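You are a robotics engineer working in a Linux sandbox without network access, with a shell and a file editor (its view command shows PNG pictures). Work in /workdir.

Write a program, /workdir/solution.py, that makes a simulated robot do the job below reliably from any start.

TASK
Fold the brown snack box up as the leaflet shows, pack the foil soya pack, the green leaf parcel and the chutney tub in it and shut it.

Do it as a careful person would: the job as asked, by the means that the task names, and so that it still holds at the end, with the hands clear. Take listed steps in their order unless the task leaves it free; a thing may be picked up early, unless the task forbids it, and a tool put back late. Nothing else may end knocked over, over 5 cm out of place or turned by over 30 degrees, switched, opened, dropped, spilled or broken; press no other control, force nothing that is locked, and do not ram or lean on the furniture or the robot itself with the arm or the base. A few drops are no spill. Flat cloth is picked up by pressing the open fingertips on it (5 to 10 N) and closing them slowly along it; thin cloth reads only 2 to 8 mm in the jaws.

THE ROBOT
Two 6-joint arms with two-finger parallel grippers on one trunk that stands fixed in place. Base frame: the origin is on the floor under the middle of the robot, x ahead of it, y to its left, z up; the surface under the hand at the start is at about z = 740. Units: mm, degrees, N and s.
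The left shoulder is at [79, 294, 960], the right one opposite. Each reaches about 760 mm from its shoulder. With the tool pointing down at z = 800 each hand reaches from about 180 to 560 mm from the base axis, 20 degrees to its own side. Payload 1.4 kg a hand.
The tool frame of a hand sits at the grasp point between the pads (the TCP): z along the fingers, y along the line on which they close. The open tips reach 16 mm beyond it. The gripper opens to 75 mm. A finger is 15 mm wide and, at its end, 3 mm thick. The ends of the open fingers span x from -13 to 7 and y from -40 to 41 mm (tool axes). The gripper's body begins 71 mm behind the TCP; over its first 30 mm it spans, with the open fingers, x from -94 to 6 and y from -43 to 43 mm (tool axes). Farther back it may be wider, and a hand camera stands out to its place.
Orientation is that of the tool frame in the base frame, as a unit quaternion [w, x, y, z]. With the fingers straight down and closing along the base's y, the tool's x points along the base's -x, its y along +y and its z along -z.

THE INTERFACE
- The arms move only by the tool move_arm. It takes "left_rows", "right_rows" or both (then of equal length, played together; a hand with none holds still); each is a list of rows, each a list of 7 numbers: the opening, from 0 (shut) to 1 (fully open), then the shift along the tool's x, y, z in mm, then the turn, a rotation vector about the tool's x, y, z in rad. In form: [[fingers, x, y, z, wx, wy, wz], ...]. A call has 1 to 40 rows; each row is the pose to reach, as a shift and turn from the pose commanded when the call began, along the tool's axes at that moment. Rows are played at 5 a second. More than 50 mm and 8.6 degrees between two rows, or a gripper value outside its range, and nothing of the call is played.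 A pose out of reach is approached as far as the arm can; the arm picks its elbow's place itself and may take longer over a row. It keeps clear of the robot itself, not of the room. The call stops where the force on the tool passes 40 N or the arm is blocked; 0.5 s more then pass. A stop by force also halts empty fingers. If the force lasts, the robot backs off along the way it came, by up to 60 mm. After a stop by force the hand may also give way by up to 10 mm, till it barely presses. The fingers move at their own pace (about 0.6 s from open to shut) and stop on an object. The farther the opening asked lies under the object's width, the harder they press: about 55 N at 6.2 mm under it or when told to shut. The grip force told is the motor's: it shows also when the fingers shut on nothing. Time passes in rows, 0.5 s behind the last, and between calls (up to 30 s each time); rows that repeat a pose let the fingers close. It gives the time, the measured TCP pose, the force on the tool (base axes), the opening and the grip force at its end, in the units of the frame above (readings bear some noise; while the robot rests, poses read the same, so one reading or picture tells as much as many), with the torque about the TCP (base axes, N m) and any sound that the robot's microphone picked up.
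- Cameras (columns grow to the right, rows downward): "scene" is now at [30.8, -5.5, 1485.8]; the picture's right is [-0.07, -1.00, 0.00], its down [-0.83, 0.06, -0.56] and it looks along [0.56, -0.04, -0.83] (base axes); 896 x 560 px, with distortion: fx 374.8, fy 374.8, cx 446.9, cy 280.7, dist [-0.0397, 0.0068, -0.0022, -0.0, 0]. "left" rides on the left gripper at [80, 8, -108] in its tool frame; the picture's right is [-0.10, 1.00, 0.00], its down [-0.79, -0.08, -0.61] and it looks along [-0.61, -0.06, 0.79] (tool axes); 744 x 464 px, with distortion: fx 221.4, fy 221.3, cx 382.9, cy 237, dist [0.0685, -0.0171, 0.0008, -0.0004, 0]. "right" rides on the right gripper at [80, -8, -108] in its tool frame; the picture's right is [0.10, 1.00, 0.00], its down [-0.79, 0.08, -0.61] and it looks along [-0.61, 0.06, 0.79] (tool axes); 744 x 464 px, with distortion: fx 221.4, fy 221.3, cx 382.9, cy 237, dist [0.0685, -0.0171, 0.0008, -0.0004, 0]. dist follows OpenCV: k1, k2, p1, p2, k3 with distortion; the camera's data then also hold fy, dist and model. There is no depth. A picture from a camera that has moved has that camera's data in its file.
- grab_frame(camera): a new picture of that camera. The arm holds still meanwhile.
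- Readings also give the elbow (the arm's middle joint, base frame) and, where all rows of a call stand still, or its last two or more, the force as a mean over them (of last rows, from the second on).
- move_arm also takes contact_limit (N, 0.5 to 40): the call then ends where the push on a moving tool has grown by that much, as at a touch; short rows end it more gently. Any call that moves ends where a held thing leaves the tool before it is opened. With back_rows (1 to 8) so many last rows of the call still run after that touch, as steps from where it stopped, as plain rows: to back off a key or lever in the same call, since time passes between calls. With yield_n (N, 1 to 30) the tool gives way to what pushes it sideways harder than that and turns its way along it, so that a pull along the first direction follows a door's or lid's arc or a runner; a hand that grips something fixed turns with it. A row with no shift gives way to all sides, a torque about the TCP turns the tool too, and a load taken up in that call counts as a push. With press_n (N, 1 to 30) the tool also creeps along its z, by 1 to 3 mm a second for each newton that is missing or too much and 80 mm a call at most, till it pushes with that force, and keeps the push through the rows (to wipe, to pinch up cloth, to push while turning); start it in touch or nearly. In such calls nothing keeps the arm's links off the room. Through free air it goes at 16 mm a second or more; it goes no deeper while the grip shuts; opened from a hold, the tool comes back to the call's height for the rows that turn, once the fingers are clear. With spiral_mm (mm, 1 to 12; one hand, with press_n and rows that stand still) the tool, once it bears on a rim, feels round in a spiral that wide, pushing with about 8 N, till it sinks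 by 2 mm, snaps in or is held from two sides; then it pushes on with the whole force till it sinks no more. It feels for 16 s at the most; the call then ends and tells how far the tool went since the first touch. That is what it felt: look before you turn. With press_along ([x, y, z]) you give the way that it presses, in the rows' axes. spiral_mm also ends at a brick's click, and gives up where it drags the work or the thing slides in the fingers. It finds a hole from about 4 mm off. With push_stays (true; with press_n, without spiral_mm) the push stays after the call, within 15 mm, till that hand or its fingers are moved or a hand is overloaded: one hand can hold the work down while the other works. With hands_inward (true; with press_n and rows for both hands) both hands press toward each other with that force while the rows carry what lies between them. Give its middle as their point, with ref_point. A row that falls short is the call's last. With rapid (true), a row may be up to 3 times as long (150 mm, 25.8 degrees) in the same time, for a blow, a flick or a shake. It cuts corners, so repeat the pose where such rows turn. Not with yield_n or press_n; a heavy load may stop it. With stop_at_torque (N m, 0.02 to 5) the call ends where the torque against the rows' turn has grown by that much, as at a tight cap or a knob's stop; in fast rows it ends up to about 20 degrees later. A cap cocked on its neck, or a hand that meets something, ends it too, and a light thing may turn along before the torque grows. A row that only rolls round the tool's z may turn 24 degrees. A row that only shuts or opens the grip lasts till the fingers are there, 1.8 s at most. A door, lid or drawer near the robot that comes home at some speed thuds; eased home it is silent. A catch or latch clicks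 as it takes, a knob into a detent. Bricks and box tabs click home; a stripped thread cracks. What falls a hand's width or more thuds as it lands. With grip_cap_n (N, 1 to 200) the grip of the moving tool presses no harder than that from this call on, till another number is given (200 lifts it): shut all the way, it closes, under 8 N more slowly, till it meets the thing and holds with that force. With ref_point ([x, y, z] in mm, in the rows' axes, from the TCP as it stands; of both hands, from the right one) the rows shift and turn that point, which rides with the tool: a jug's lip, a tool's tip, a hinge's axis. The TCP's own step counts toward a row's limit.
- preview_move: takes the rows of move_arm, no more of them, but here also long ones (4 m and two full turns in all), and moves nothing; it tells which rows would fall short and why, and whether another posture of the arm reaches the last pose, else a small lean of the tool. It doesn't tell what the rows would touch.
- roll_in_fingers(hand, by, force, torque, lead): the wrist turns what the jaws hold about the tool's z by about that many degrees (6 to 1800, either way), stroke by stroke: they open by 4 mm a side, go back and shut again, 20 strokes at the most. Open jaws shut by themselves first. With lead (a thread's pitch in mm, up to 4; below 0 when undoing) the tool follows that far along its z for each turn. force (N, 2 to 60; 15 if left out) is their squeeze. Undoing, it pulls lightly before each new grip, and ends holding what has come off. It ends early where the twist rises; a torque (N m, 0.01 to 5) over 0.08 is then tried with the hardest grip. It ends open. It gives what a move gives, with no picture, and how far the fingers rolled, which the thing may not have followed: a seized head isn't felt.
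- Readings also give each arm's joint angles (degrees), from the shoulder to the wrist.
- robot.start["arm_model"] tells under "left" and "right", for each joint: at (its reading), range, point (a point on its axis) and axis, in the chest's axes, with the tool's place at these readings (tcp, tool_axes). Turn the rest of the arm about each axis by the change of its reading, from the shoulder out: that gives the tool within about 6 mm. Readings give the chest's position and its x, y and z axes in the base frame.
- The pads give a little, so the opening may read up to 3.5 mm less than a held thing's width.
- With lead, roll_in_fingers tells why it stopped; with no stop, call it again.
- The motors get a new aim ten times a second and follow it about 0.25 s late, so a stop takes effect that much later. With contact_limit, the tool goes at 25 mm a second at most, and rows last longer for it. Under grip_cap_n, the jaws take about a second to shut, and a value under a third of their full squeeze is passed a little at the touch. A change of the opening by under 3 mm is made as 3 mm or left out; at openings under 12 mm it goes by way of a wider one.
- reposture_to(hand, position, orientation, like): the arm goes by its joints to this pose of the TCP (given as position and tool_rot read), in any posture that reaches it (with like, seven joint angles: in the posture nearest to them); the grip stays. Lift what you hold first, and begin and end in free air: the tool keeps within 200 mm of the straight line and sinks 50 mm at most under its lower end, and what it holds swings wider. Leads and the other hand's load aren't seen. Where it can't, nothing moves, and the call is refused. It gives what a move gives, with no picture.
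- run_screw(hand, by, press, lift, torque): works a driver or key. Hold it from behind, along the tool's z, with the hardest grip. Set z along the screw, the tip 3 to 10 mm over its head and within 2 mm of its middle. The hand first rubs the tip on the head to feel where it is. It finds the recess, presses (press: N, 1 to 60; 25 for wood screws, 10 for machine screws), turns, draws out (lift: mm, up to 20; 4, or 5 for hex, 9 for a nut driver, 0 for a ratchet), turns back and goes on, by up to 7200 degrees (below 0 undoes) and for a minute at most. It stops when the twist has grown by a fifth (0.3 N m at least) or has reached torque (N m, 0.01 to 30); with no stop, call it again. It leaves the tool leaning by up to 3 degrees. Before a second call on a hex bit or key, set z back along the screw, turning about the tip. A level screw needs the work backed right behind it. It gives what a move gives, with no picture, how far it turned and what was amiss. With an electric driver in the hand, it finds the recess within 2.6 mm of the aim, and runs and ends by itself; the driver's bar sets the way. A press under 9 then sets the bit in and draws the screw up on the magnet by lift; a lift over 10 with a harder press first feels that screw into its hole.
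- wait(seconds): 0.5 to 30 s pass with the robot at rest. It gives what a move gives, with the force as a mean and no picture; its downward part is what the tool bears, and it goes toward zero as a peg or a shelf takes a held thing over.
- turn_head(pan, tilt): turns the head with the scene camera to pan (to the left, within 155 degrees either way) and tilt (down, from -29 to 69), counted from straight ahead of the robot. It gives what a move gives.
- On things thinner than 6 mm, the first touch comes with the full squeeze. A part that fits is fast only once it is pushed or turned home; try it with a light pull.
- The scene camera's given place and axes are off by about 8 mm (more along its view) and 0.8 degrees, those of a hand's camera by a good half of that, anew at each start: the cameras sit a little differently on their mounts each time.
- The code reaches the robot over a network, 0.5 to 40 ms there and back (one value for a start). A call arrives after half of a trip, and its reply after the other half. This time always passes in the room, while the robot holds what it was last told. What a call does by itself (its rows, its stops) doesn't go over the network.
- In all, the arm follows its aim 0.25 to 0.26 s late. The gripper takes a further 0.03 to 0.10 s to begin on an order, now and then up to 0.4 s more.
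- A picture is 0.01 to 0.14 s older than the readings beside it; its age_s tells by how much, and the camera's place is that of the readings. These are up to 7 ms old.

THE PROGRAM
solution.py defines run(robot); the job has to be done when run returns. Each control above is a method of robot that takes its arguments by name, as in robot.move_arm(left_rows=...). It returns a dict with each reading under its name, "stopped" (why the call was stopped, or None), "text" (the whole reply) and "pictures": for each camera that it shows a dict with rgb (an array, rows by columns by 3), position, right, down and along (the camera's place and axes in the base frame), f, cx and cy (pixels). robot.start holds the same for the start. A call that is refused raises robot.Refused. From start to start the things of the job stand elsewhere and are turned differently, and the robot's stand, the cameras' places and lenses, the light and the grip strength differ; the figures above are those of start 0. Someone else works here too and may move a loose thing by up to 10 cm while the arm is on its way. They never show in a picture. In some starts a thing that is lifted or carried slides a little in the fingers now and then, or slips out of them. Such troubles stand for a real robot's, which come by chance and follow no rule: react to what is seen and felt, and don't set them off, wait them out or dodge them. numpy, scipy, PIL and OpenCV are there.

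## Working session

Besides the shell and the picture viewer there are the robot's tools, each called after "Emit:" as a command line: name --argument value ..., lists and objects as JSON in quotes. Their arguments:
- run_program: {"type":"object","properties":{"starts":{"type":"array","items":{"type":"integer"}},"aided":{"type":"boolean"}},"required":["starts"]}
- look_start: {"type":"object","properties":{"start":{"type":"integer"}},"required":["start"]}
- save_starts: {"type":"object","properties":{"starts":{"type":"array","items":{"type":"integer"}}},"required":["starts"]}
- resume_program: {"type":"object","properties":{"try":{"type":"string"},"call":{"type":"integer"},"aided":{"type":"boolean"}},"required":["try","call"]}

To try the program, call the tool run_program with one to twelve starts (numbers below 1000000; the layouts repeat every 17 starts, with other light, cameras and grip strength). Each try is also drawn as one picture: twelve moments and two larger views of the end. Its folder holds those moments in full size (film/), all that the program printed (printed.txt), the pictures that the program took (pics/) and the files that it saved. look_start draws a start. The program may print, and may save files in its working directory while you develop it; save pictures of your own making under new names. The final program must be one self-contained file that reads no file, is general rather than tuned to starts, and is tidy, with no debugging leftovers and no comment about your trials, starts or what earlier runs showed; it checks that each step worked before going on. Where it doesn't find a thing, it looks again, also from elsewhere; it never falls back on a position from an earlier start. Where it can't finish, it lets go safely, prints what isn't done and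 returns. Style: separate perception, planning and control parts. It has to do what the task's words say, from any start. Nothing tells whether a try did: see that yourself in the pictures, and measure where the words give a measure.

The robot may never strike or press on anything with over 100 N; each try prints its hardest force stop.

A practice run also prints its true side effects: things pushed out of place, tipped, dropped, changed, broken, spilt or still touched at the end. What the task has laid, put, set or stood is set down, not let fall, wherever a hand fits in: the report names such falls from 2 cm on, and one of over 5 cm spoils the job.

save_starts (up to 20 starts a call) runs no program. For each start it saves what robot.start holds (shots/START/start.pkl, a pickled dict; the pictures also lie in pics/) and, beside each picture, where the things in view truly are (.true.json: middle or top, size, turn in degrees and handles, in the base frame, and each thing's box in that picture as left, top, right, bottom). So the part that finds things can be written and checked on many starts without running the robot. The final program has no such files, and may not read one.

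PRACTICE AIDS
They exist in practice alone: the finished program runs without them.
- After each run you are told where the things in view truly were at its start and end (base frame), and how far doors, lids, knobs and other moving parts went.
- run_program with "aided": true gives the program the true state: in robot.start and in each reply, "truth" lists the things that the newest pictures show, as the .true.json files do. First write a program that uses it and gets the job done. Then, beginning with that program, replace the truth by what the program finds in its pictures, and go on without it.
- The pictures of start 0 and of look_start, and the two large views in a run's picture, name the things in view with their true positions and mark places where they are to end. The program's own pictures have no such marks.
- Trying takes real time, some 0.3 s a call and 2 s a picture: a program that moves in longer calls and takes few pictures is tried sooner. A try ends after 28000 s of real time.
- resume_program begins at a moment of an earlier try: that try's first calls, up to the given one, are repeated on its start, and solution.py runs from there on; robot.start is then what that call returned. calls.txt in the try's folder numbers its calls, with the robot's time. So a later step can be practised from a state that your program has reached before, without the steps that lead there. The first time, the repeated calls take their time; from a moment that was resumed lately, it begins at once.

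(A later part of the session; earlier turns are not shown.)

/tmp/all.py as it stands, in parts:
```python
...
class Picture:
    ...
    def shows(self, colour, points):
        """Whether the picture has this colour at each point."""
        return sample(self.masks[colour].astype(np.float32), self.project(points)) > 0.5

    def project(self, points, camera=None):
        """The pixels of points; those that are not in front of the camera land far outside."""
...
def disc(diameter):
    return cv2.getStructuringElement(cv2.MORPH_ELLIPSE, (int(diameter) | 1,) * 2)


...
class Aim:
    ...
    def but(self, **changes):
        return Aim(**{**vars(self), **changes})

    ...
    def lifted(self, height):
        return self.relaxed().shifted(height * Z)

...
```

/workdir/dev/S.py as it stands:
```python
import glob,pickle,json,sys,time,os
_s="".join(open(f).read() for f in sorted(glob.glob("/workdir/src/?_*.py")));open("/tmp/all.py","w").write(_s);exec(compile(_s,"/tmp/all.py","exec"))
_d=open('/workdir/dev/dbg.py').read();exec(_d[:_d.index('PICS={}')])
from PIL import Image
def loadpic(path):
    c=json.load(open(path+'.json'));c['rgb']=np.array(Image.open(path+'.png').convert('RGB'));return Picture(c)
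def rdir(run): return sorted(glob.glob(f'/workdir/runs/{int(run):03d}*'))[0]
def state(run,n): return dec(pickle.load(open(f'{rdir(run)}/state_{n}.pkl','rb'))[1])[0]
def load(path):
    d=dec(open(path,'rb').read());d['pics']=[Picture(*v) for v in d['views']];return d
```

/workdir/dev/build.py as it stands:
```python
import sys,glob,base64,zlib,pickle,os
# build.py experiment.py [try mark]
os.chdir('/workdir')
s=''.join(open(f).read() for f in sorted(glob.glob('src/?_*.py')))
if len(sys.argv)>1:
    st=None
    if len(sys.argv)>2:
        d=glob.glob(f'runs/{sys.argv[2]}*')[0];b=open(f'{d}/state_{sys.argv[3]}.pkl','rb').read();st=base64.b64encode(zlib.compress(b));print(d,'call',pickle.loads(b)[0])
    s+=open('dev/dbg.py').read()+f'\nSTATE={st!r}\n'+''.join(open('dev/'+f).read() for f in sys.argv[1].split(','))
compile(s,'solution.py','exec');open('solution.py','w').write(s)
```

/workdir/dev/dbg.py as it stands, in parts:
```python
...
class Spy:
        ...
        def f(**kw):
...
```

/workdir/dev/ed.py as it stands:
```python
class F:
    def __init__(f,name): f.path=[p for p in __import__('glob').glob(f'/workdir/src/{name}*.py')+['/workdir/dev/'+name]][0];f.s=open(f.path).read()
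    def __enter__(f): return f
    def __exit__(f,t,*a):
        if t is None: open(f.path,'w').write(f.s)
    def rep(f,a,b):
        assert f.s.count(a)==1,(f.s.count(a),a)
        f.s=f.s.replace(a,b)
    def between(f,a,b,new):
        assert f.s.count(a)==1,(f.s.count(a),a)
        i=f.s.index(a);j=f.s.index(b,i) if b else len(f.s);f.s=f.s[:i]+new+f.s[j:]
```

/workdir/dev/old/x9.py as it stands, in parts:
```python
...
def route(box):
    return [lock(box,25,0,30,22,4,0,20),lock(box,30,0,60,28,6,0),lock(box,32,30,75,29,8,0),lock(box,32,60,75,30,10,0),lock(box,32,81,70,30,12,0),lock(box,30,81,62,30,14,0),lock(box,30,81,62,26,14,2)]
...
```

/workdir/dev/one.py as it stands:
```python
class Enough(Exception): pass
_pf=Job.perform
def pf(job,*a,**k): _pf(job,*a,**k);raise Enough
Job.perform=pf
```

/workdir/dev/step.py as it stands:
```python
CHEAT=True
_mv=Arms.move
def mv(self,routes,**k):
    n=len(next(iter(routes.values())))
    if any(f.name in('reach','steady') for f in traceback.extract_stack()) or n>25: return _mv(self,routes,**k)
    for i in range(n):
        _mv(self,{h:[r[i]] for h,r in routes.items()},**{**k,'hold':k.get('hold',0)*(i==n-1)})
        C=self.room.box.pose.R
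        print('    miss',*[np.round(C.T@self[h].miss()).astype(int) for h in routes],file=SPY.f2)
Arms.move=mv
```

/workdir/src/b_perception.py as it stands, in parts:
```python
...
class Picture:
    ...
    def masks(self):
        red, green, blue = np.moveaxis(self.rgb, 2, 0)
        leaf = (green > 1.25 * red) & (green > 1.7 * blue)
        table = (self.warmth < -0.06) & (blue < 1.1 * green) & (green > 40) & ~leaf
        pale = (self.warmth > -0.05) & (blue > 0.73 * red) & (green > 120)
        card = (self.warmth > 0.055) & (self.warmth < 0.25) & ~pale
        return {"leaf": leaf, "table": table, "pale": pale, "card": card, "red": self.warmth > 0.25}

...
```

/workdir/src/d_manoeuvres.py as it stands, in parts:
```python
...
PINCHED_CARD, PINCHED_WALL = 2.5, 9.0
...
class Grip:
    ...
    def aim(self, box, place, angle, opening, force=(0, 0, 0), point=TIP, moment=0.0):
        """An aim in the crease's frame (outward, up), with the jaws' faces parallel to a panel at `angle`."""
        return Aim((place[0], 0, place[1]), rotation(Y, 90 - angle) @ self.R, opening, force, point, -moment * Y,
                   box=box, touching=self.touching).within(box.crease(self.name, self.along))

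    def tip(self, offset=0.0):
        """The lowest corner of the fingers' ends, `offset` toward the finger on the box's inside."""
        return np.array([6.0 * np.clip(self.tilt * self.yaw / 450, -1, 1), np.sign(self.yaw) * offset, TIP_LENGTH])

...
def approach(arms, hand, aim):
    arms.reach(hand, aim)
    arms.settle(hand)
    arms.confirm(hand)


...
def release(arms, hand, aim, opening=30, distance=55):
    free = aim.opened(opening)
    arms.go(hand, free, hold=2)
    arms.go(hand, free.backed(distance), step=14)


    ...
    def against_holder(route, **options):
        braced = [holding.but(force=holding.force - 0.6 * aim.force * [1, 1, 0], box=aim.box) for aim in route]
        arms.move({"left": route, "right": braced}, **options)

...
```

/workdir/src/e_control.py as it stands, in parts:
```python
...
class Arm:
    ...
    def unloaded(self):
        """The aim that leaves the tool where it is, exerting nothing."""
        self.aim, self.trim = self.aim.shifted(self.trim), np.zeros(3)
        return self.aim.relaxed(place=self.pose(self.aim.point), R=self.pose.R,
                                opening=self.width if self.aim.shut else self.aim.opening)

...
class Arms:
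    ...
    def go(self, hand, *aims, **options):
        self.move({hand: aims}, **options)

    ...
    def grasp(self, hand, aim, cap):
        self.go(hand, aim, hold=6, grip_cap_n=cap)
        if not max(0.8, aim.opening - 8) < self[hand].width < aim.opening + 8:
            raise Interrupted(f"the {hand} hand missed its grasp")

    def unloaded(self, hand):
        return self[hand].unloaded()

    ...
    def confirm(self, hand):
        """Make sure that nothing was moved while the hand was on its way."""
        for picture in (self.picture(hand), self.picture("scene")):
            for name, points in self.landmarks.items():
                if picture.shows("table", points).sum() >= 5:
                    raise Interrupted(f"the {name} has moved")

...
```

```bash
cat > /workdir/dev/T <<'EOF'
#!/bin/bash
# T [run] [from] [to]: compact trace
d=$(ls -d /workdir/runs/${1}* | sort | tail -1)
awk -v a=${2:-0} -v b=${3:-99999} '{n=($1=="#")?$2:($1=="miss")?n:$1} n>=a && n<=b' $d/trace.txt | sed -z 's/\n    miss/ m/g' | grep -v "\(settle\|reach\|back_out\) .*w[0-9.]* *\( m.*\)\?$" | sed 's/ [a-z_]*:/ :/; s/  */ /g; s/\[ /[/g' | cut -c1-170
EOF
bash /workdir/dev/T
```

```text
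# 352 slide left yaw90 ->(420,-78,-31) RS P0 
353 :10/take_hold:2/reach L1 F[1 -1 -1] w40.0 @(383,-50,742,-4,t0) RS=85 LS=89 RFE=90 LFE=90 RBE=90 LBE=89 tub(510,382,750,t0) soya(348,259,750,t0) leaf(524,274,750,t0)
357 :10/take_hold:3 L5 F[-1 1 1] w40.0 m [1 0 1]
358 :10/take_hold:5 L7 F[0 -1 2] w2.1 m [0 -2 3]
359 :11 L2 F[1 -3 0] w2.1 @(391,-56,742,-9,t0) m [0 -1 3]
360 :11 L2 F[-1 1 -1] w2.1 @(397,-60,742,-15,t0) m [1 -3 3]
361 :11 L2 F[0 -1 0] w2.1 @(403,-66,742,-20,t0) m [2 -2 3]
362 :11 L2 F[-1 1 0] w2.1 @(411,-70,742,-25,t0) m [2 -3 3]
363 :11 L2 F[3 -4 -2] w2.1 @(418,-76,742,-31,t0) m [1 -3 3]
365 :12/settle L1 F[0 3 -1] w2.1 @(420,-78,743,-31,t1) 
366 :13/release:2 L3 F[1 -3 -1] w40.0 m [0 -1 2]
367 :13/release:3 L4 F[-1 1 -1] w40.0 m [0 -3 2]
# 373 look (421,-77,-30) RS=84
# 373 roll_front_wall tilt-43 first_tilt-26 side_yaw90 top_yaw0 top_turn-7 top_lean13 top_along-58 P4 
382 :38 L4 F[-7 0 2] w0.0 m [6 2 3]
389 :40/take_hold:3 R5 F[-3 0 0] w34.6 m [4 6 3]
391 :40/take_hold:5 R7 F[-1 -1 2] w2.1 @(422,-79,742,-31,t0) m [-1 0 2]
392 :42 R4 F[1 0 -2] w2.1 @(426,-79,761,-31,t10) LS=80 m [-3 -2 1]
393 :43 L5 F[6 1 -2] w0.0 @(424,-82,760,-31,t10) BW=-2 m [0 -12 3]
394 :44 L5 F[1 2 -3] w0.0 R5 F[1 -2 2] w2.1 @(422,-83,748,-31,t2) LS=92 FW=15 WT=8 IW=7 m [-1 -2 -4] [-2 3 -3]
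395 :45 L4 F[3 1 -3] w0.0 R4 F[-2 -2 19] w2.1 @(421,-82,744,-31,t2) BW=1 m [0 0 -4] [0 2 3]
396 :45 L3 F[5 2 -1] w0.0 R3 F[-2 -3 20] w2.1 FW=28 m [0 -1 -8] [-1 2 3]
397 :45 L3 F[5 2 1] w0.0 R3 F[0 -2 20] w2.1 @(421,-82,742,-31,t0) FW=39 m [1 -1 -9] [-1 2 3]
398 :45 L3 F[6 1 0] w0.0 R3 F[-3 -2 20] w2.1 LS=90 FW=53 m [-1 4 -9] [0 2 3]
399 :45 L3 F[3 1 0] w0.0 R3 F[0 -2 20] w2.1 FW=65 m [-2 4 -5] [-1 2 3]
400 :45 L3 F[7 -2 -1] w0.0 R3 F[2 -2 21] w2.1 FW=78 WT=7 m [-2 5 -2] [0 2 3]
401 :45 L3 F[0 2 -2] w0.0 R3 F[0 -1 22] w2.1 FW=90 IW=5 m [-1 4 1] [0 2 3]
402 :45 L6 F[6 0 2] w19.8 R6 F[-1 -3 21] w2.1 RFE=96 LFE=100 WT=25 IW=13 m [-8 3 -6] [0 3 3]
403 :45 L3 F[1 0 6] w34.8 R3 F[-1 -1 20] w2.1 RFE=98 WT=66 m [4 5 4] [0 3 3]
404 :45 L4 F[-2 -3 8] w69.9 R4 F[1 1 20] w2.1 RS=90 RFE=90 LFE=94 FW=84 WT=91 m [4 3 0] [0 3 3]
405 :45 L4 F[-3 -2 12] w69.9 R4 F[2 1 21] w2.1 IW=20 m [-20 -9 -19] [-1 6 5]
406 :47 L5 F[-3 1 6] w47.6 R5 F[1 0 17] w2.6 LFE=91 WT=83 IW=42 m [-10 11 -8] [0 4 8]
407 :47 L3 F[-1 -1 3] w30.9 R3 F[1 0 17] w2.6 FW=88 WT=95 IW=50 m [-3 9 1] [0 4 8]
408 :47 L3 F[2 -3 4] w20.8 R3 F[2 1 17] w2.6 IW=64 m [0 8 3] [0 4 9]
409 :49 L5 F[1 -4 6] w20.5 R5 F[2 -1 16] w2.6 m [-5 8 -2] [0 4 9]
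410 :50/release:2 R6 F[0 -1 0] w29.6 m [4 10 12]
411 :50/release:3 R4 F[-1 0 -2] w29.6 m [-1 0 2]
413 :52/reach R11 F[-7 -4 -2] w7.3 IW=66
414 :55 R2 F[2 0 2] w7.3 m [-1 2 -1]
418 :57 R1 F[-3 -2 0] w7.3 m [0 -1 -1]
419 :57 R1 F[0 -2 1] w7.3 m [0 -2 -3]
420 :57 R1 F[-2 -2 0] w7.3 m [0 -2 -3]
421 :57 R1 F[-2 -1 1] w7.3 m [0 -2 -2]
422 :57 R1 F[0 0 1] w7.3 m [0 -2 -2]
423 :60 R3 F[1 0 7] w7.3 m [1 0 3]
424 :60 R3 F[0 0 13] w7.3 m [1 -1 3]
425 :60 R3 F[0 0 17] w7.3 m [1 -1 3]
426 :60 R3 F[0 0 22] w7.3 m [2 1 5]
427 :60 R3 F[1 1 24] w7.3 m [2 1 5]
428 :60 R3 F[4 3 28] w7.3 m [2 2 9]
429 :60 R3 F[4 2 30] w7.3 m [2 2 11]
430 :61 R6 F[1 0 1] w7.3 m [1 0 2]
431 :61 R1 F[1 1 -3] w7.3 m [0 -2 0]
432 :55 R1 F[2 1 0] w7.3 m [0 -3 -1]
435 :57 R1 F[4 2 0] w7.3 m [0 -1 0]
436 :57 R1 F[4 2 1] w7.3 m [0 0 -1]
437 :57 R1 F[-5 -3 0] w7.3 m [1 0 -2]
438 :57 R1 F[1 1 0] w7.3 m [1 1 -2]
439 :57 R1 F[-1 -1 0] w7.3 IW=67 m [1 0 -1]
440 :60 R3 F[3 2 7] w7.3 m [2 3 4]
441 :60 R3 F[3 3 13] w7.3 m [2 2 5]
442 :60 R3 F[-2 0 16] w7.3 m [2 2 5]
443 :60 R3 F[1 0 21] w7.3 m [3 2 6]
444 :60 R3 F[-1 -1 26] w7.3 m [4 3 8]
445 :60 R3 F[1 1 27] w7.3 m [4 4 11]
446 :60 R3 F[-2 1 28] w7.3 m [4 4 14]
447 :61 R6 F[-1 -1 1] w7.3 m [2 4 5]
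448 :61 R1 F[4 2 0] w7.3 m [-2 -2 -2]
449 :55 R1 F[-8 -4 0] w7.3 m [-4 -3 -9]
453 :57 R1 F[2 1 1] w7.3 m [0 -2 -1]
454 :57 R1 F[1 1 2] w7.3 WT=94 m [1 -1 0]
455 :57 R1 F[-2 0 1] w7.3 m [1 0 -1]
456 :57 R1 F[2 1 1] w7.3 m [0 -1 -1]
457 :57 R1 F[0 0 1] w7.3 m [1 -1 -1]
458 :60 R3 F[-2 -1 7] w7.3 m [2 0 1]
459 :60 R3 F[3 1 14] w7.3 m [1 -1 2]
460 :60 R3 F[1 2 20] w7.3 m [1 -1 2]
461 :60 R3 F[-1 -1 24] w7.3 m [1 0 4]
462 :60 R3 F[2 2 28] w7.3 m [2 -1 4]
463 :60 R3 F[4 3 30] w7.3 m [3 1 9]
464 :60 R3 F[2 2 32] w7.3 m [2 1 9]
465 :61 R6 F[-4 -2 1] w7.3 m [0 1 1]
466 :61 R1 F[-3 -2 -2] w7.3 m [2 0 1]
467 :64 R2 F[-2 0 -2] w7.3 m [1 -2 3]
468 :65/release:2 L4 F[0 -1 2] w40.3 @(424,-76,741,-32,t0) WT=85 IW=55 m [4 4 3]
469 :65/release:3 L4 F[3 -1 -2] w40.3 @(400,-68,742,-27,t0) FW=61 WT=65 IW=43 m [-1 1 -1]
473 park/reach L1 F[1 -1 0] w74.9 FW=50 WT=55 IW=39
474 park/reach L19 F[0 -2 -1] w74.9 @(409,-38,742,-29,t0) 
# 478 look (410,-37,-29) FW=38/50* WT=38/55* IW=39
# 478 FAILED Enough() ['lock_front_wall:repeat(lambda: self.perform(roll_front_wall, ["front wall"],', 'repeat:step()', '<lambda>:repeat(lambda: self.perform(roll_front_w
# 478 end t=803 cpu=30 @(409,-38,742,-29,t0) RS=90 LS=90 RFE=89 LFE=90 RBE=90 LBE=89 FW=50 WT=55 IW=39 tub(510,382,750,t0) soya(348,259,750,t0) leaf(524,274,750,t0)
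```

```bash
cd /workdir/dev; python - <<'EOF'
from ed import F
with F('d') as f:
    f.between('    for opening, reach, height in ((45','    release(arms, "right", arms.unloaded("right"))\n    pressing','''    squeezing = clamp.aim(rolled, (-3.5, 24), 90, PINCHED_WALL, -6 * Z).but(shut=True)
    for opening, reach, height in ((45, 28, 30), (30, 22, 26), (18, 13, 24)):
        against_holder([clamp.aim(rolled, (-reach, height), 90, opening, -6 * Z, clamp.tip(opening / 2))], hold=2)
    against_holder([squeezing], hold=4)
    against_holder([squeezing.but(opening=15, shut=False)], hold=2)
    against_holder([squeezing], hold=4, grip_cap_n=12)
''')
    f.rep('    against_holder(route[2:], step=10)','    against_holder(route[2:], step=10, grip_cap_n=45)')
EOF
python build.py step.py,one.py 071 373
```

```text
runs/071_start6 call 373
```

Emit:
resume_program --try "071_start6" --call 373 --aided true

```text
start 6: the program ran to its end; ended at 813 s after 112 calls; force stops 0; side effects: none; picture: runs/072_start6/film.png
truly, at the start (base frame, mm): brown snack box middle [414.0, -35.0, 741.0], turned 146.0 degrees; foil soya pack middle [343.0, 250.0, 750.0], turned 120.0 degrees; brown snack box inside top [413.0, -37.0, 743.0], turned 146.0 degrees; green leaf parcel middle [519.0, 263.0, 750.0], turned 127.0 degrees; chutney tub middle [639.0, 199.0, 750.0], turned -158.0 degrees; brown snack box right back ear middle [254.0, -69.0, 741.0], turned to 0.0 degrees (shut 90.0, open 0.0); brown snack box right side middle [321.0, 29.0, 741.0], turned to 0.0 degrees (shut 90.0, open 0.0); brown snack box back wall middle [347.0, -133.0, 741.0], turned to -0.0 degrees (shut 90.0, open 0.0); brown snack box right lid wing middle [197.0, -171.0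, 741.0], turned to 0.0 degrees (shut 90.0, open 0.0); brown snack box right front ear middle [387.0, 126.0, 741.0], turned to -0.0 degrees (shut 90.0, open 0.0); brown snack box lid middle [284.0, -226.0, 741.0], turned to -0.0 degrees (shut 90.0, open 0.0); brown snack box left back ear middle [441.0, -196.0, 741.0], turned to 0.0 degrees (shut 90.0, open 0.0); brown snack box front wall middle [481.0, 62.0, 741.0], turned to -0.0 degrees (shut 90.0, open 0.0); brown snack box left side middle [507.0, -99.0, 741.0], turned to -0.0 degrees (shut 90.0, open 0.0); brown snack box left lid wing middle [366.0, -287.0, 741.0], turned to 0.0 degrees (shut 90.0, open 0.0); brown snack box wall top middle [498.0, 87.0, 741.0], turned to -0.0 degrees (shut 90.0, open 0.0)
truly, at the end (base frame, mm): brown snack box middle [410.0, -88.0, 742.0], turned 148.0 degrees; foil soya pack middle [343.0, 250.0, 750.0], turned 120.0 degrees; brown snack box inside top [409.0, -90.0, 743.0], turned 148.0 degrees; green leaf parcel middle [519.0, 263.0, 750.0], turned 127.0 degrees; chutney tub middle [506.0, 371.0, 750.0], turned -168.0 degrees; brown snack box lid flap middle [230.0, -377.0, 742.0], turned to 0.0 degrees (shut 90.0, open 0.0); brown snack box left lid wing middle [373.0, -342.0, 742.0], turned to 0.2 degrees (shut 90.0, open 0.0); brown snack box lid middle [287.0, -285.0, 741.0], turned to 0.0 degrees (shut 90.0, open 0.0); brown snack box right lid wing middle [198.0, -233.0, 742.0], turned to 0.0 degrees (shut 90.0, open 0.0); brown snack box back wall middle [347.0, -189.0, 742.0], turned to -0.0 degrees (shut 90.0, open 0.0); brown snack box left back ear middle [411.0, -194.0, 768.0], turned to 89.3 degrees (shut 90.0, open 0.0); brown snack box right back ear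 middle [315.0, -133.0, 768.0], turned to 90.5 degrees (shut 90.0, open 0.0); brown snack box left side middle [483.0, -134.0, 768.0], turned to 90.3 degrees (shut 90.0, open 0.0)
truly, parts that move: brown snack box right back ear turns from 90 (shut) to 0 (open) degrees: 0 at the start, 0 to 90.5 on the way, 90.5 at the end; brown snack box right side turns from 90 (shut) to 0 (open) degrees: 0 at the start, 0 to 90.1 on the way, 90 at the end; brown snack box back wall turns from 90 (shut) to 0 (open) degrees: -0 at the start, -1.9 to 0.7 on the way, -0 at the end; brown snack box right lid wing turns from 90 (shut) to 0 (open) degrees: 0 at the start, 0 to 0 on the way, 0 at the end; brown snack box right front ear turns from 90 (shut) to 0 (open) degrees: -0 at the start, -0 to 97.3 on the way, 89.2 at the end; brown snack box lid turns from 90 (shut) to 0 (open) degrees: -0 at the start, -0 to 0.3 on the way, 0 at the end; brown snack box left back ear turns from 90 (shut) to 0 (open) degrees: 0 at the start, 0 to 89.3 on the way, 89.3 at the end; brown snack box front wall turns from 90 (shut) to 0 (open) degrees: -0 at the start, -0 to 90.8 on the way, 50.4 at the end
```

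```bash
bash /workdir/dev/T 072 401 | grep -v ":5[0-9] R1"
```

```text
401 :45 L3 F[1 2 0] w0.0 R3 F[-1 -2 20] w2.1 FW=66 m [-2 5 -5] [0 1 1]
402 :45 L3 F[6 -1 0] w0.0 R3 F[-1 -2 20] w2.1 FW=78 m [-2 5 -3] [0 1 1]
403 :45 L3 F[2 1 -1] w0.0 R3 F[-1 -1 20] w2.1 FW=90 m [-1 4 -1] [0 1 1]
404 :45 L6 F[4 0 1] w19.8 R6 F[-2 -2 22] w2.1 RFE=96 LFE=100 WT=29 IW=13 m [-7 5 -6] [0 1 1]
405 :45 L3 F[2 0 6] w34.8 R3 F[-2 -2 19] w2.1 RFE=97 WT=65 m [3 6 3] [0 1 1]
406 :45 L4 F[-1 -2 9] w69.9 R4 F[1 1 20] w2.1 RS=90 RFE=91 LFE=94 FW=85 WT=91 IW=14 m [3 4 0] [0 2 2]
407 :45 L4 F[-2 -3 11] w69.9 R4 F[0 0 20] w2.1 RFE=89 LFE=92 IW=17 m [-19 -10 -20] [0 4 2]
408 :48 L5 F[-3 2 8] w45.5 R5 F[-2 0 19] w2.1 IW=19 m [-18 6 -20] [0 1 1]
409 :48 L3 F[-3 1 9] w29.9 R3 F[-2 0 20] w2.1 LFE=94 FW=86 WT=88 IW=27 m [-19 6 -22] [0 1 1]
# 410 ! :48 stopped stopped in row 3 (left hand): the held thing left the tool; the commanded pose is now the measured one
410 :48 L3 F[0 0 2] w17.4 R3 F[0 0 0] w2.1 LFE=90 FW=89 WT=97 IW=44
411 :48 L2 F[1 -4 6] w17.4 R2 F[-1 -2 21] w2.1 m [-21 4 -21] [0 1 1]
412 :49 L5 F[0 -1 10] w12.0 R5 F[0 -1 23] w2.1 IW=63 m [-24 2 -25] [0 1 2]
413 :50 L3 F[0 -2 8] w14.3 R3 F[-1 -1 22] w2.1 WT=94 IW=68 m [-19 4 -16] [0 1 2]
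414 :51 L5 F[-1 -1 7] w15.1 R5 F[2 0 13] w2.9 m [-18 4 -16] [1 4 19]
415 :52/release:2 R7 F[0 -2 4] w29.9 m [-5 4 2]
416 :52/release:3 R4 F[-2 1 -2] w29.9 m [1 3 6]
419 :57 R2 F[1 0 1] w7.8 m [2 3 5]
428 :62 R3 F[-3 -2 5] w7.8 m [2 3 4]
429 :62 R3 F[-4 -1 10] w7.8 m [2 3 4]
430 :62 R3 F[3 1 17] w7.8 m [2 3 4]
431 :62 R3 F[0 -1 21] w7.8 m [3 3 5]
432 :62 R3 F[3 1 26] w7.8 m [3 3 7]
433 :62 R3 F[3 2 28] w7.8 m [4 4 10]
434 :62 R3 F[5 2 31] w7.8 m [4 4 12]
435 :63 R6 F[0 0 1] w7.8 m [1 1 1]
436 :63 R1 F[-2 -2 -2] w7.8 m [-2 -6 -9]
448 :62 R3 F[-1 -1 4] w7.8 m [1 2 4]
449 :62 R3 F[4 3 14] w7.8 m [1 0 5]
450 :62 R3 F[3 2 18] w7.8 m [1 1 6]
451 :62 R3 F[3 2 22] w7.8 m [2 2 7]
452 :62 R3 F[0 2 26] w7.8 m [2 2 8]
453 :62 R3 F[1 1 27] w7.8 IW=66 m [3 3 13]
454 :62 R3 F[0 1 29] w8.1 m [3 2 13]
455 :63 R6 F[4 3 2] w7.8 m [1 2 4]
456 :63 R1 F[0 0 -1] w7.8 m [1 1 5]
465 :62 R3 F[3 1 9] w7.8 m [3 2 3]
466 :62 R3 F[0 0 12] w7.8 m [3 2 3]
467 :62 R3 F[3 2 19] w7.8 WT=95 m [2 2 3]
468 :62 R3 F[-2 0 24] w7.8 m [2 3 5]
469 :62 R3 F[0 1 25] w7.8 m [3 3 5]
470 :62 R3 F[3 2 28] w7.8 m [4 4 10]
471 :62 R3 F[4 2 31] w7.8 IW=64 m [4 4 10]
472 :63 R6 F[3 2 3] w7.8 m [0 3 2]
473 :63 R1 F[-4 -3 0] w7.8 m [1 2 3]
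474 :66 R2 F[-1 0 -2] w7.8 m [1 -1 4]
475 :67/release:2 L4 F[1 -1 0] w39.8 @(424,-76,742,-32,t0) FW=85 WT=79 IW=51 m [1 2 1]
476 :67/release:3 L4 F[2 -1 -2] w39.8 @(419,-77,742,-31,t0) FW=50 WT=56 IW=39 m [3 0 2]
# 485 look (420,-77,-30) FW=49 WT=50/56* IW=49/39*
# 485 FAILED Enough() ['lock_front_wall:repeat(lambda: self.perform(roll_front_wall, ["front wall"],', 'repeat:step()', '<lambda>:repeat(lambda: self.perform(roll_front_w
# 485 end t=813 cpu=11 @(419,-77,742,-31,t0) RS=90 LS=90 RFE=89 LFE=90 RBE=90 LBE=89 FW=50 WT=56 IW=39 tub(510,382,750,t0) soya(348,259,750,t0) leaf(524,274,750,t0)
```

```bash
cd /workdir/dev; python - <<'EOF'
from ed import F
with F('d') as f:
    f.between('            ((90, 35, 15), 28, 85, 20, 7, 1), ((90','    approach(arms, "left", route[0].lifted(40))','''            ((90, 35, 15), 30, 85, 20, 6, 1), ((90, 60, 15), 32, 85, 35, 7, 1), ((88, 85, 20), 34, 85, 70, 8, 1),
            ((88, 90, 45), 36, 88, 65, 11, 5))]
''')
    f.between('    squeezing = clamp.aim(','    against_holder([squeezing], hold=4)\n    against_holder([squeezing.but','''    squeezing = clamp.aim(rolled, (-3.5, 18), 90, PINCHED_WALL, -4 * Z, clamp.tip()).but(shut=True)
    for opening, reach, height, press in ((45, 28, 20, 12), (30, 24, 18, 8)):
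        against_holder([clamp.aim(rolled, (-reach, height), 90, opening, -press * Z, clamp.tip(opening / 2))], hold=2)
''')
    f.rep('step=10, grip_cap_n=45)\n    squeezing','step=10, grip_cap_n=200)\n    squeezing')
EOF
python build.py step.py,one.py 071 373
```

```text
runs/071_start6 call 373
```

Emit:
resume_program --try "071_start6" --call 373 --aided true

```text
start 6: the program ran to its end; ended at 721 s after 30 calls; force stops 0; side effects: none; picture: runs/073_start6/film.png
truly, at the start (base frame, mm): brown snack box middle [414.0, -35.0, 741.0], turned 146.0 degrees; foil soya pack middle [343.0, 250.0, 750.0], turned 120.0 degrees; brown snack box inside top [413.0, -37.0, 743.0], turned 146.0 degrees; green leaf parcel middle [519.0, 263.0, 750.0], turned 127.0 degrees; chutney tub middle [639.0, 199.0, 750.0], turned -158.0 degrees; brown snack box right back ear middle [254.0, -69.0, 741.0], turned to 0.0 degrees (shut 90.0, open 0.0); brown snack box right side middle [321.0, 29.0, 741.0], turned to 0.0 degrees (shut 90.0, open 0.0); brown snack box back wall middle [347.0, -133.0, 741.0], turned to -0.0 degrees (shut 90.0, open 0.0); brown snack box right lid wing middle [197.0, -171.0, 741.0], turned to 0.0 degrees (shut 90.0, open 0.0); brown snack box right front ear middle [387.0, 126.0, 741.0], turned to -0.0 degrees (shut 90.0, open 0.0); brown snack box lid middle [284.0, -226.0, 741.0], turned to -0.0 degrees (shut 90.0, open 0.0); brown snack box left back ear middle [441.0, -196.0, 741.0], turned to 0.0 degrees (shut 90.0, open 0.0); brown snack box front wall middle [481.0, 62.0, 741.0], turned to -0.0 degrees (shut 90.0, open 0.0); brown snack box left side middle [507.0, -99.0, 741.0], turned to -0.0 degrees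 (shut 90.0, open 0.0); brown snack box left lid wing middle [366.0, -287.0, 741.0], turned to 0.0 degrees (shut 90.0, open 0.0); brown snack box wall top middle [498.0, 87.0, 741.0], turned to -0.0 degrees (shut 90.0, open 0.0)
truly, at the end (base frame, mm): brown snack box middle [411.0, -89.0, 742.0], turned 148.0 degrees; foil soya pack middle [343.0, 250.0, 750.0], turned 120.0 degrees; brown snack box inside top [410.0, -91.0, 743.0], turned 148.0 degrees; green leaf parcel middle [519.0, 263.0, 750.0], turned 127.0 degrees; chutney tub middle [506.0, 371.0, 750.0], turned -168.0 degrees; brown snack box lid flap middle [232.0, -378.0, 742.0], turned to 0.0 degrees (shut 90.0, open 0.0); brown snack box left lid wing middle [375.0, -343.0, 742.0], turned to 0.0 degrees (shut 90.0, open 0.0); brown snack box lid middle [290.0, -286.0, 741.0], turned to 0.3 degrees (shut 90.0, open 0.0); brown snack box right lid wing middle [200.0, -235.0, 742.0], turned to 0.0 degrees (shut 90.0, open 0.0); brown snack box back wall middle [349.0, -190.0, 742.0], turned to -0.4 degrees (shut 90.0, open 0.0); brown snack box left back ear middle [414.0, -195.0, 769.0], turned to 89.3 degrees (shut 90.0, open 0.0); brown snack box right back ear middle [314.0, -133.0, 771.0], turned to 90.5 degrees (shut 90.0, open 0.0); brown snack box left side middle [485.0, -135.0, 768.0], turned to 89.0 degrees (shut 90.0, open 0.0)
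truly, parts that move: brown snack box right back ear turns from 90 (shut) to 0 (open) degrees: 0 at the start, 0 to 90.5 on the way, 90.5 at the end; brown snack box right side turns from 90 (shut) to 0 (open) degrees: 0 at the start, 0 to 84.6 on the way, 84.6 at the end; brown snack box back wall turns from 90 (shut) to 0 (open) degrees: -0 at the start, -0.4 to -0 on the way, -0.4 at the end; brown snack box right lid wing turns from 90 (shut) to 0 (open) degrees: 0 at the start, 0 to 0 on the way, 0 at the end; brown snack box right front ear turns from 90 (shut) to 0 (open) degrees: -0 at the start, -0 to 90 on the way, 90 at the end; brown snack box lid turns from 90 (shut) to 0 (open) degrees: -0 at the start, -0 to 0.3 on the way, 0.3 at the end; brown snack box left back ear turns from 90 (shut) to 0 (open) degrees: 0 at the start, 0 to 89.3 on the way, 89.3 at the end; brown snack box front wall turns from 90 (shut) to 0 (open) degrees: -0 at the start, -0 to 0.2 on the way, 0.2 at the end
```

```bash
head -1 /workdir/runs/073*/log.txt; bash /workdir/dev/T 073 401 | grep -v ":5[0-9] R1" | head -40
```

```text
373 roll_front_wall tilt-44 along48 first_tilt-28 side_yaw90 top_yaw0 top_turn-10 top_lean13 top_along-58 P5 
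# 403 look (420,-78,-30) FW=1 WT=-1 IW=-1
# 403 FAILED Enough() ['lock_front_wall:repeat(lambda: self.perform(roll_front_wall, ["front wall"],', 'repeat:step()', '<lambda>:repeat(lambda: self.perform(roll_front_w
# 403 end t=721 cpu=11 @(420,-78,742,-31,t0) RS=85 LS=89 RFE=90 LFE=90 RBE=90 LBE=89 tub(510,382,750,t0) soya(348,259,750,t0) leaf(524,274,750,t0)
```

```bash
cd /workdir/dev; cat ../runs/073*/log.txt | cut -c1-150 | head -4; cat > cf.py <<'EOF'
from S import *
ims=[]
for f in sys.argv[1:]:
    d=load(f)
    for p,v in zip(d['pics'],d['views']):
        im=v[0]['rgb'].copy();n=0
        for name,pts in d['landmarks'].items():
            s=p.shows('table',pts);n=max(n,s.sum())
            for px,b in zip(p.project(pts),s): cv2.circle(im,tuple(np.int32(px)),2,(255,0,0) if b else (0,0,255),-1)
        if n>=5: ims.append(cv2.resize(im,(744,464)))
Image.fromarray(np.vstack(ims[:3])).save('/tmp/v.png')
EOF
python cf.py ../runs/073*/confirm*
```

```text
373 roll_front_wall tilt-44 along48 first_tilt-28 side_yaw90 top_yaw0 top_turn-10 top_lean13 top_along-58 P5 
388 ! INT the foil soya pack has moved
403   look (420,-78,-30) FW=1 WT=-1 IW=-1
403 FAILED Enough() ['lock_front_wall:repeat(lambda: self.perform(roll_front_wall, ["front wall"],', 'repeat:step()', '<lambda>:repeat(lambda: self.pe
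```

View /tmp/v.png

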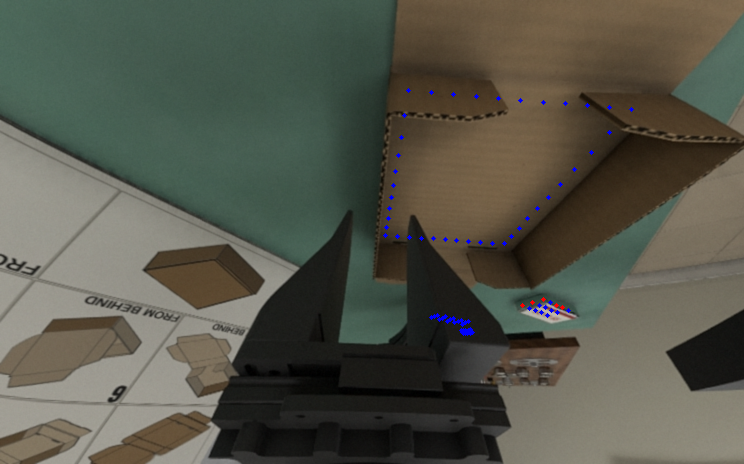

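```bash
cd /workdir/dev; python - <<'EOF'
from ed import F
with F('b') as f:
    f.rep('''        return {"leaf": leaf, "table": table, "pale": pale, "card": card, "red": self.warmth > 0.25}''',
'''        return {"leaf": leaf, "table": table, "pale": pale, "card": card, "red": self.warmth > 0.25,
                "bare table": cv2.erode(table.astype(np.uint8), disc(7))}''')
with F('e') as f: f.rep('picture.shows("table", points).sum() >= 5','picture.shows("bare table", points).sum() >= 4')
EOF
sed -i "s/p.shows('table'/p.shows('bare table'/; s/n>=5/n>=4/" cf.py
python build.py step.py,one.py 071 373
```

```text
runs/071_start6 call 373
```

Emit:
resume_program --try "071_start6" --call 373 --aided true

```text
start 6: the program ran to its end; ended at 767 s after 66 calls; force stops 0; side effects: none; picture: runs/074_start6/film.png
truly, at the start (base frame, mm): brown snack box middle [414.0, -35.0, 741.0], turned 146.0 degrees; foil soya pack middle [343.0, 250.0, 750.0], turned 120.0 degrees; brown snack box inside top [413.0, -37.0, 743.0], turned 146.0 degrees; green leaf parcel middle [519.0, 263.0, 750.0], turned 127.0 degrees; chutney tub middle [639.0, 199.0, 750.0], turned -158.0 degrees; brown snack box right back ear middle [254.0, -69.0, 741.0], turned to 0.0 degrees (shut 90.0, open 0.0); brown snack box right side middle [321.0, 29.0, 741.0], turned to 0.0 degrees (shut 90.0, open 0.0); brown snack box back wall middle [347.0, -133.0, 741.0], turned to -0.0 degrees (shut 90.0, open 0.0); brown snack box right lid wing middle [197.0, -171.0, 741.0], turned to 0.0 degrees (shut 90.0, open 0.0); brown snack box right front ear middle [387.0, 126.0, 741.0], turned to -0.0 degrees (shut 90.0, open 0.0); brown snack box lid middle [284.0, -226.0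, 741.0], turned to -0.0 degrees (shut 90.0, open 0.0); brown snack box left back ear middle [441.0, -196.0, 741.0], turned to 0.0 degrees (shut 90.0, open 0.0); brown snack box front wall middle [481.0, 62.0, 741.0], turned to -0.0 degrees (shut 90.0, open 0.0); brown snack box left side middle [507.0, -99.0, 741.0], turned to -0.0 degrees (shut 90.0, open 0.0); brown snack box left lid wing middle [366.0, -287.0, 741.0], turned to 0.0 degrees (shut 90.0, open 0.0); brown snack box wall top middle [498.0, 87.0, 741.0], turned to -0.0 degrees (shut 90.0, open 0.0)
truly, at the end (base frame, mm): brown snack box middle [406.0, -88.0, 741.0], turned 148.0 degrees; foil soya pack middle [343.0, 250.0, 750.0], turned 120.0 degrees; brown snack box inside top [405.0, -89.0, 743.0], turned 148.0 degrees; green leaf parcel middle [519.0, 263.0, 750.0], turned 127.0 degrees; chutney tub middle [506.0, 371.0, 750.0], turned -168.0 degrees; brown snack box lid flap middle [226.0, -376.0, 742.0], turned to 0.0 degrees (shut 90.0, open 0.0); brown snack box left lid wing middle [369.0, -342.0, 742.0], turned to 0.2 degrees (shut 90.0, open 0.0); brown snack box lid middle [283.0, -284.0, 741.0], turned to 0.0 degrees (shut 90.0, open 0.0); brown snack box right lid wing middle [194.0, -232.0, 742.0], turned to 0.0 degrees (shut 90.0, open 0.0); brown snack box back wall middle [343.0, -188.0, 741.0], turned to -0.0 degrees (shut 90.0, open 0.0); brown snack box left back ear middle [408.0, -193.0, 768.0], turned to 89.3 degrees (shut 90.0, open 0.0); brown snack box right back ear middle [311.0, -132.0, 769.0], turned to 90.5 degrees (shut 90.0, open 0.0); brown snack box left side middle [480.0, -134.0, 768.0], turned to 90.0 degrees (shut 90.0, open 0.0)
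truly, parts that move: brown snack box right back ear turns from 90 (shut) to 0 (open) degrees: 0 at the start, 0 to 90.5 on the way, 90.5 at the end; brown snack box right side turns from 90 (shut) to 0 (open) degrees: 0 at the start, 0 to 90 on the way, 88.6 at the end; brown snack box back wall turns from 90 (shut) to 0 (open) degrees: -0 at the start, -2 to 0.7 on the way, -0 at the end; brown snack box right lid wing turns from 90 (shut) to 0 (open) degrees: 0 at the start, 0 to 0 on the way, 0 at the end; brown snack box right front ear turns from 90 (shut) to 0 (open) degrees: -0 at the start, -0 to 97.1 on the way, 89.9 at the end; brown snack box lid turns from 90 (shut) to 0 (open) degrees: -0 at the start, -0 to 0.3 on the way, 0 at the end; brown snack box left back ear turns from 90 (shut) to 0 (open) degrees: 0 at the start, 0 to 89.3 on the way, 89.3 at the end; brown snack box front wall turns from 90 (shut) to 0 (open) degrees: -0 at the start, -0 to 90.8 on the way, 89.6 at the end
```

```bash
grep "!" /workdir/runs/074*/log.txt | cut -c1-150; bash /workdir/dev/T 074 401 | grep -v ":5[0-9] R1" | head -40
```

```text
425 ! roll_fron:62 heard click, click
401 :45 L3 F[1 1 -2] w0.0 R3 F[1 0 22] w2.1 FW=90 IW=5 m [1 4 2] [1 3 3]
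402 :45 L6 F[7 0 2] w19.8 R6 F[0 -2 20] w2.1 RFE=95 LFE=99 WT=21 IW=13 m [-9 1 -7] [1 3 3]
403 :45 L3 F[2 1 6] w34.6 R3 F[-1 -1 21] w2.1 RFE=97 WT=64 m [2 4 3] [1 3 3]
404 :45 L5 F[-2 -1 8] w69.9 R5 F[0 1 20] w2.1 RS=90 RFE=92 LFE=94 FW=86 WT=90 IW=20 m [2 1 1] [0 4 3]
405 :45 L3 F[-1 -4 11] w65.3 R3 F[1 1 19] w2.1 RFE=90 LFE=90 FW=89 WT=96 IW=61 m [7 -6 7] [-1 6 4]
406 :48 L5 F[2 0 12] w45.2 R5 F[0 0 19] w2.1 @(419,-81,741,-32,t0) m [1 -2 1] [2 4 4]
407 :48 L3 F[-1 1 8] w30.4 R3 F[0 0 19] w2.1 IW=64 m [1 1 0] [2 4 4]
408 :49 L5 F[0 -4 4] w8.6 R5 F[0 0 20] w2.1 WT=71 IW=109 m [2 2 1] [2 4 3]
409 :50 L3 F[0 -1 4] w14.6 R3 F[0 0 19] w2.1 RS=88 WT=69 m [3 0 2] [2 4 4]
410 :51 L5 F[-2 0 5] w9.6 R5 F[2 1 13] w2.9 m [2 2 2] [2 7 17]
411 :52/release:2 R7 F[1 0 2] w29.9 m [-3 4 5]
412 :52/release:3 R4 F[0 1 -1] w29.9 m [-2 0 2]
415 :57 R2 F[3 1 2] w7.8 m [0 1 -2]
422 :62 R3 F[-4 -3 8] w7.8 m [1 1 1]
423 :62 R3 F[-1 -1 13] w7.8 WT=71 m [0 0 1]
424 :62 R3 F[0 0 19] w7.8 WT=74 IW=106 m [0 0 1]
# 425 ! :62 heard click, click
425 :62 R3 F[3 2 23] w7.8 WT=80 IW=100 m [1 1 4]
426 :63 R4 F[2 0 2] w7.8 m [0 1 1]
427 :63 R1 F[2 2 -1] w7.8 m [2 3 5]
428 :66 R2 F[6 5 0] w7.8 m [-1 2 3]
429 :67/release:2 L4 F[0 -1 1] w40.3 @(417,-79,741,-32,t0) m [2 0 3]
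430 :67/release:3 L4 F[2 -2 -1] w40.3 @(415,-77,741,-31,t0) m [1 2 1]
# 439 look (416,-75,-30) ERR[0.3 2.3 0.4] FW=90 WT=81 IW=92/99*
# 439 FAILED Enough() ['lock_front_wall:repeat(lambda: self.perform(roll_front_wall, ["front wall"],', 'repeat:step()', '<lambda>:repeat(lambda: self.perform(roll_front_w
# 439 end t=767 cpu=9 @(415,-77,741,-31,t0) RS=89 LS=90 RFE=90 LFE=90 RBE=90 LBE=89 FW=90 WT=80 IW=99 tub(510,382,750,t0) soya(348,259,750,t0) leaf(524,274,750,t0)
```

```bash
cd /workdir/dev; python - <<'EOF'
from ed import F
with F('d') as f:
    f.rep('''    against_holder([squeezing.but(opening=15, shut=False)], hold=2)
    against_holder([squeezing], hold=4, grip_cap_n=12)
''','''    arms.go("left", squeezing.but(opening=15, shut=False), hold=2)
    arms.grasp("left", squeezing, cap=12)
''')
    f.rep('(6, 12, 18, 23, 27, 30, 33)','(14, 20, 25, 29, 32, 34)')
EOF
python build.py w.py 074 439
```

```text
runs/074_start6 call 439
```

Emit:
resume_program --try "074_start6" --call 439 --aided true

```text
start 6: the program ran to its end; ended at 1338 s after 352 calls; force stops 0; side effects: none; picture: runs/075_start6/film.png
truly, at the start (base frame, mm): brown snack box middle [414.0, -35.0, 741.0], turned 146.0 degrees; foil soya pack middle [343.0, 250.0, 750.0], turned 120.0 degrees; brown snack box inside top [413.0, -37.0, 743.0], turned 146.0 degrees; green leaf parcel middle [519.0, 263.0, 750.0], turned 127.0 degrees; chutney tub middle [639.0, 199.0, 750.0], turned -158.0 degrees; brown snack box right back ear middle [254.0, -69.0, 741.0], turned to 0.0 degrees (shut 90.0, open 0.0); brown snack box right side middle [321.0, 29.0, 741.0], turned to 0.0 degrees (shut 90.0, open 0.0); brown snack box back wall middle [347.0, -133.0, 741.0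], turned to -0.0 degrees (shut 90.0, open 0.0); brown snack box right lid wing middle [197.0, -171.0, 741.0], turned to 0.0 degrees (shut 90.0, open 0.0); brown snack box right front ear middle [387.0, 126.0, 741.0], turned to -0.0 degrees (shut 90.0, open 0.0); brown snack box lid middle [284.0, -226.0, 741.0], turned to -0.0 degrees (shut 90.0, open 0.0); brown snack box left back ear middle [441.0, -196.0, 741.0], turned to 0.0 degrees (shut 90.0, open 0.0); brown snack box front wall middle [481.0, 62.0, 741.0], turned to -0.0 degrees (shut 90.0, open 0.0); brown snack box left side middle [507.0, -99.0, 741.0], turned to -0.0 degrees (shut 90.0, open 0.0); brown snack box left lid wing middle [366.0, -287.0, 741.0], turned to 0.0 degrees (shut 90.0, open 0.0); brown snack box wall top middle [498.0, 87.0, 741.0], turned to -0.0 degrees (shut 90.0, open 0.0)
truly, at the end (base frame, mm): brown snack box back wall middle [383.0, -119.0, 768.0], turned to 87.7 degrees (shut 90.0, open 0.0); brown snack box wall top middle [353.0, 60.0, 795.0], turned to 79.7 degrees (shut 90.0, open 0.0); brown snack box front wall middle [352.0, 63.0, 768.0], turned to 89.6 degrees (shut 90.0, open 0.0); brown snack box inner wall middle [354.0, 56.0, 770.0], turned to 99.4 degrees (shut 90.0, open 0.0); brown snack box lid flap middle [354.0, 52.0, 769.0], turned to 86.3 degrees (shut 90.0, open 0.0)
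truly, parts that move: brown snack box right back ear turns from 90 (shut) to 0 (open) degrees: 0 at the start, 0 to 90.5 on the way, 89.7 at the end; brown snack box right side turns from 90 (shut) to 0 (open) degrees: 0 at the start, 0 to 90 on the way, 89.5 at the end; brown snack box back wall turns from 90 (shut) to 0 (open) degrees: -0 at the start, -2 to 90.5 on the way, 87.7 at the end; brown snack box right lid wing turns from 90 (shut) to 0 (open) degrees: 0 at the start, 0 to 155.6 on the way, 88 at the end; brown snack box right front ear turns from 90 (shut) to 0 (open) degrees: -0 at the start, -0 to 97.1 on the way, 89.6 at the end; brown snack box lid turns from 90 (shut) to 0 (open) degrees: -0 at the start, -1 to 93.5 on the way, 93.5 at the end; brown snack box left back ear turns from 90 (shut) to 0 (open) degrees: 0 at the start, 0 to 90 on the way, 89.6 at the end; brown snack box front wall turns from 90 (shut) to 0 (open) degrees: -0 at the start, -0 to 90.8 on the way, 89.6 at the end
```

```bash
bash /workdir/dev/L | cut -c1-170
```

```text
/workdir/runs/075_start6
439 slide left yaw-90 tilt-10 along9 angle90 ->(379,-45,-3) FW P2 
455   look (381,-43,-3)
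455 raise_back_wall yaw90 tilt7 handle_along-7 P2 
491   look (388,-34,-2) BW=34 LID=5
491 slide left yaw-90 ->(397,24,-25) FW P0 
506   look (399,26,-26)
506 fold_lid_panel yaw90 handle_along-17 LW tilt62 along-40 peak156 seconds25 lead30 swing27 turn0 P4 
521 ! INT the right hand missed its grasp
536   look (401,37,-27) BW=32 LID=7 LW=1
536 fold_lid_panel yaw90 handle_along-16 LW tilt60 along-40 peak156 seconds25 lead26 swing27 turn-1 P3 
565   look (402,37,-27) BW=34 LID=5 LW=87
565 slide left yaw-90 ->(369,-17,29) FW P0 
580   look (368,-14,27)
580 fold_lid_panel yaw90 RW tilt-35 along39 peak155 seconds25 lead22 swing-15 turn-42 P3 
598 ! INT the right hand missed its grasp
613   look (369,-13,27) BW=31 LID=3 RW=-0
613 fold_lid_panel yaw90 RW tilt-48 along40 peak156 seconds25 lead18 swing-9 turn-43 P4 
646   look (372,-14,5) BW=33 LID=0 RW=89
646 fold_lid_panel yaw90 FL tilt12 along-16 peak120 seconds0 lead18 swing0 turn10 P0 
678   look (375,-13,10) BW=31 LID=4 FL=60
678 pack flip0 end0 spin-16 turn-41 lean-12 tub(507,382,0) P3 
686   locate [0. 3. 0.] err [-3.1  2.6 -0.6]
704   look (375,-13,10)
704 pack flip0 end180 spin13 turn-90 lean-3 soya(347,258,-59) P2 
711   locate [-2.4 -2.  -0.2] err [-1.6 -3.5 -0. ]
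727   look (375,-13,11)
727 pack flip0 end180 spin-70 turn31 lean-6 leaf(522,275,-52) P2 
732   locate [1.9 1.5 0.2] err [0.7 0.4 0.3]
745   look (375,-13,10)
745 shut_lid  P0 
791   look (376,-16,10) BW=87 LID=92 tub unseen soya unseen leaf unseen
791 DONE
791 end t=1337 cpu=40 @(376,-17,741,10,t0) RS=90 LS=90 RFE=90 LFE=90 RBE=90 LBE=90 FW=90 WT=80 IW=99 BW=88 LID=94 RW=88 LW=89 FL=86 tub(394,-66,753,t0) soya(338,-10,753,t
```

```bash
cd /workdir/dev; bash T 075 512 522; bash T 075 590 599;  bash T 075 745 791 | grep -v park; (OMP_NUM_THREADS=1 python dry.py 10,11 2 | cut -c1-150)
```

```text
512 :601/fold_lid_:15/take_hold:5 L7 F[-4 2 0] w8.6 BW=34
513 :601/fold_lid_:16 L1 F[1 -2 7] w8.6 
518 :601/fold_lid_:17/take_hold:3 R4 F[4 -5 2] w43.9 @(400,27,741,-26,t0) 
520 :601/fold_lid_:17/take_hold:4/settle R1 F[0 -6 3] w43.9 @(402,30,741,-26,t0) 
521 :601/fold_lid_:17/take_hold:5 R7 F[0 -5 3] w0.0 @(401,35,741,-28,t0) 
# 521 ! INT the right hand missed its grasp
594 :601/fold_lid_:17/take_hold:3 R4 F[0 -1 2] w43.7 
598 :601/fold_lid_:17/take_hold:5 R7 F[-3 0 0] w0.0 
# 598 ! INT the right hand missed its grasp
# 745 look (375,-13,10)
# 745 shut_lid P0 
753 :33 L10 F[0 3 14] w0.0 
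763 :35 R40 F[0 -1 3] w0.0 BW=90 LID=31
764 :35 R8 F[1 -1 3] w0.0 LID=59
765 :36 L6 F[2 -1 -2] w0.0 
772 :40 L7 F[2 -3 0] w58.8 LID=67
773 :43 R24 F[0 -1 15] w0.0 
774 :46 L4 F[2 -2 1] w47.6 FL=68
775 :46 L4 F[0 0 1] w44.7 BW=86 LID=73 FL=78
776 :46 L4 F[0 2 1] w38.7 @(376,-17,741,10,t0) FL=93
777 :46 L4 F[0 0 4] w39.0 LID=79 FL=90
778 :46 L4 F[0 1 -1] w33.3 IW=99 LID=83 FL=92
779 :46 L5 F[-3 1 1] w29.1 BW=87 LID=88 FL=90
780 :48 L8 F[-2 3 6] w24.2 LID=94 FL=86
781 :49/lift_off:2 L8 F[1 0 -2] w23.9 
782 :50 R6 F[2 1 -2] w0.0 
# 791 look (376,-16,10) BW=87 LID=92 tub unseen soya unseen leaf unseen
# 791 DONE
# 791 end t=1337 cpu=40 @(376,-17,741,10,t0) RS=90 LS=90 RFE=90 LFE=90 RBE=90 LBE=90 FW=90 WT=80 IW=99 BW=88 LID=94 RW=88 LW=89 FL=86 tub(394,-66,753,t0) soya(338,-10,753
LAYOUT 10 table 248.0 306.0 leaflet [ 627. -553.] -20 225
   set_aside left flip0 soya(356,47,22) x356 y260 turn0 P0 
   set_aside left flip0 spin-38 lean-43 leaf(647,34,-1) x515 y249 turn18 P9 
   rake right roll90 tub(605,-125,0) P0 
   rake right roll0 tub(577,-73,0) P0 
   rake right roll0 tub(550,-22,0) P0 
   rake left roll0 tub(523,28,0) P0 
   rake left roll0 tub(496,80,0) P0 
   rake left roll-90 veer15 tub(469,131,0) P2 
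   rake left roll90 veer53 stroke66 tub(429,173,0) P9 
   rake right roll-90 veer80 tub(377,188,0) P19 RTFSP:1
   rake left roll0 swing-35 veer-65 tub(320,199,0) P11 
FAILED the chutney tub cannot be brought into reach
   calls 75 rows 651 cpu 14
LAYOUT 11 table 292.0 294.0 leaflet [ 728. -204.] 1 305
   set_aside left flip0 spin-43 lean-15 soya(497,146,23) x483 y246 turn0 P3 
   set_aside left flip0 spin-26 lean-38 tub(614,34,0) x381 y243 turn0 P8 
   rake right roll90 lean28 swing10 leaf(654,-138,-61) P1 
   rake right roll90 leaf(623,-88,-61) P0 
   rake right roll90 leaf(592,-39,-61) P0 
   rake right roll90 leaf(561,9,-61) P0 
   rake left roll90 leaf(530,58,-61) P0 
   rake right roll-90 swing-12 veer27 leaf(500,107,-61) P4 
   rake left roll90 swing-26 veer65 leaf(450,137,-61) P10 
   rake left roll-90 veer80 leaf(392,139,-61) P12 
   rake right roll0 swing-22 veer30 leaf(334,144,-61) P5 
FAILED the green leaf parcel cannot be brought into reach
   calls 75 rows 662 cpu 17
```

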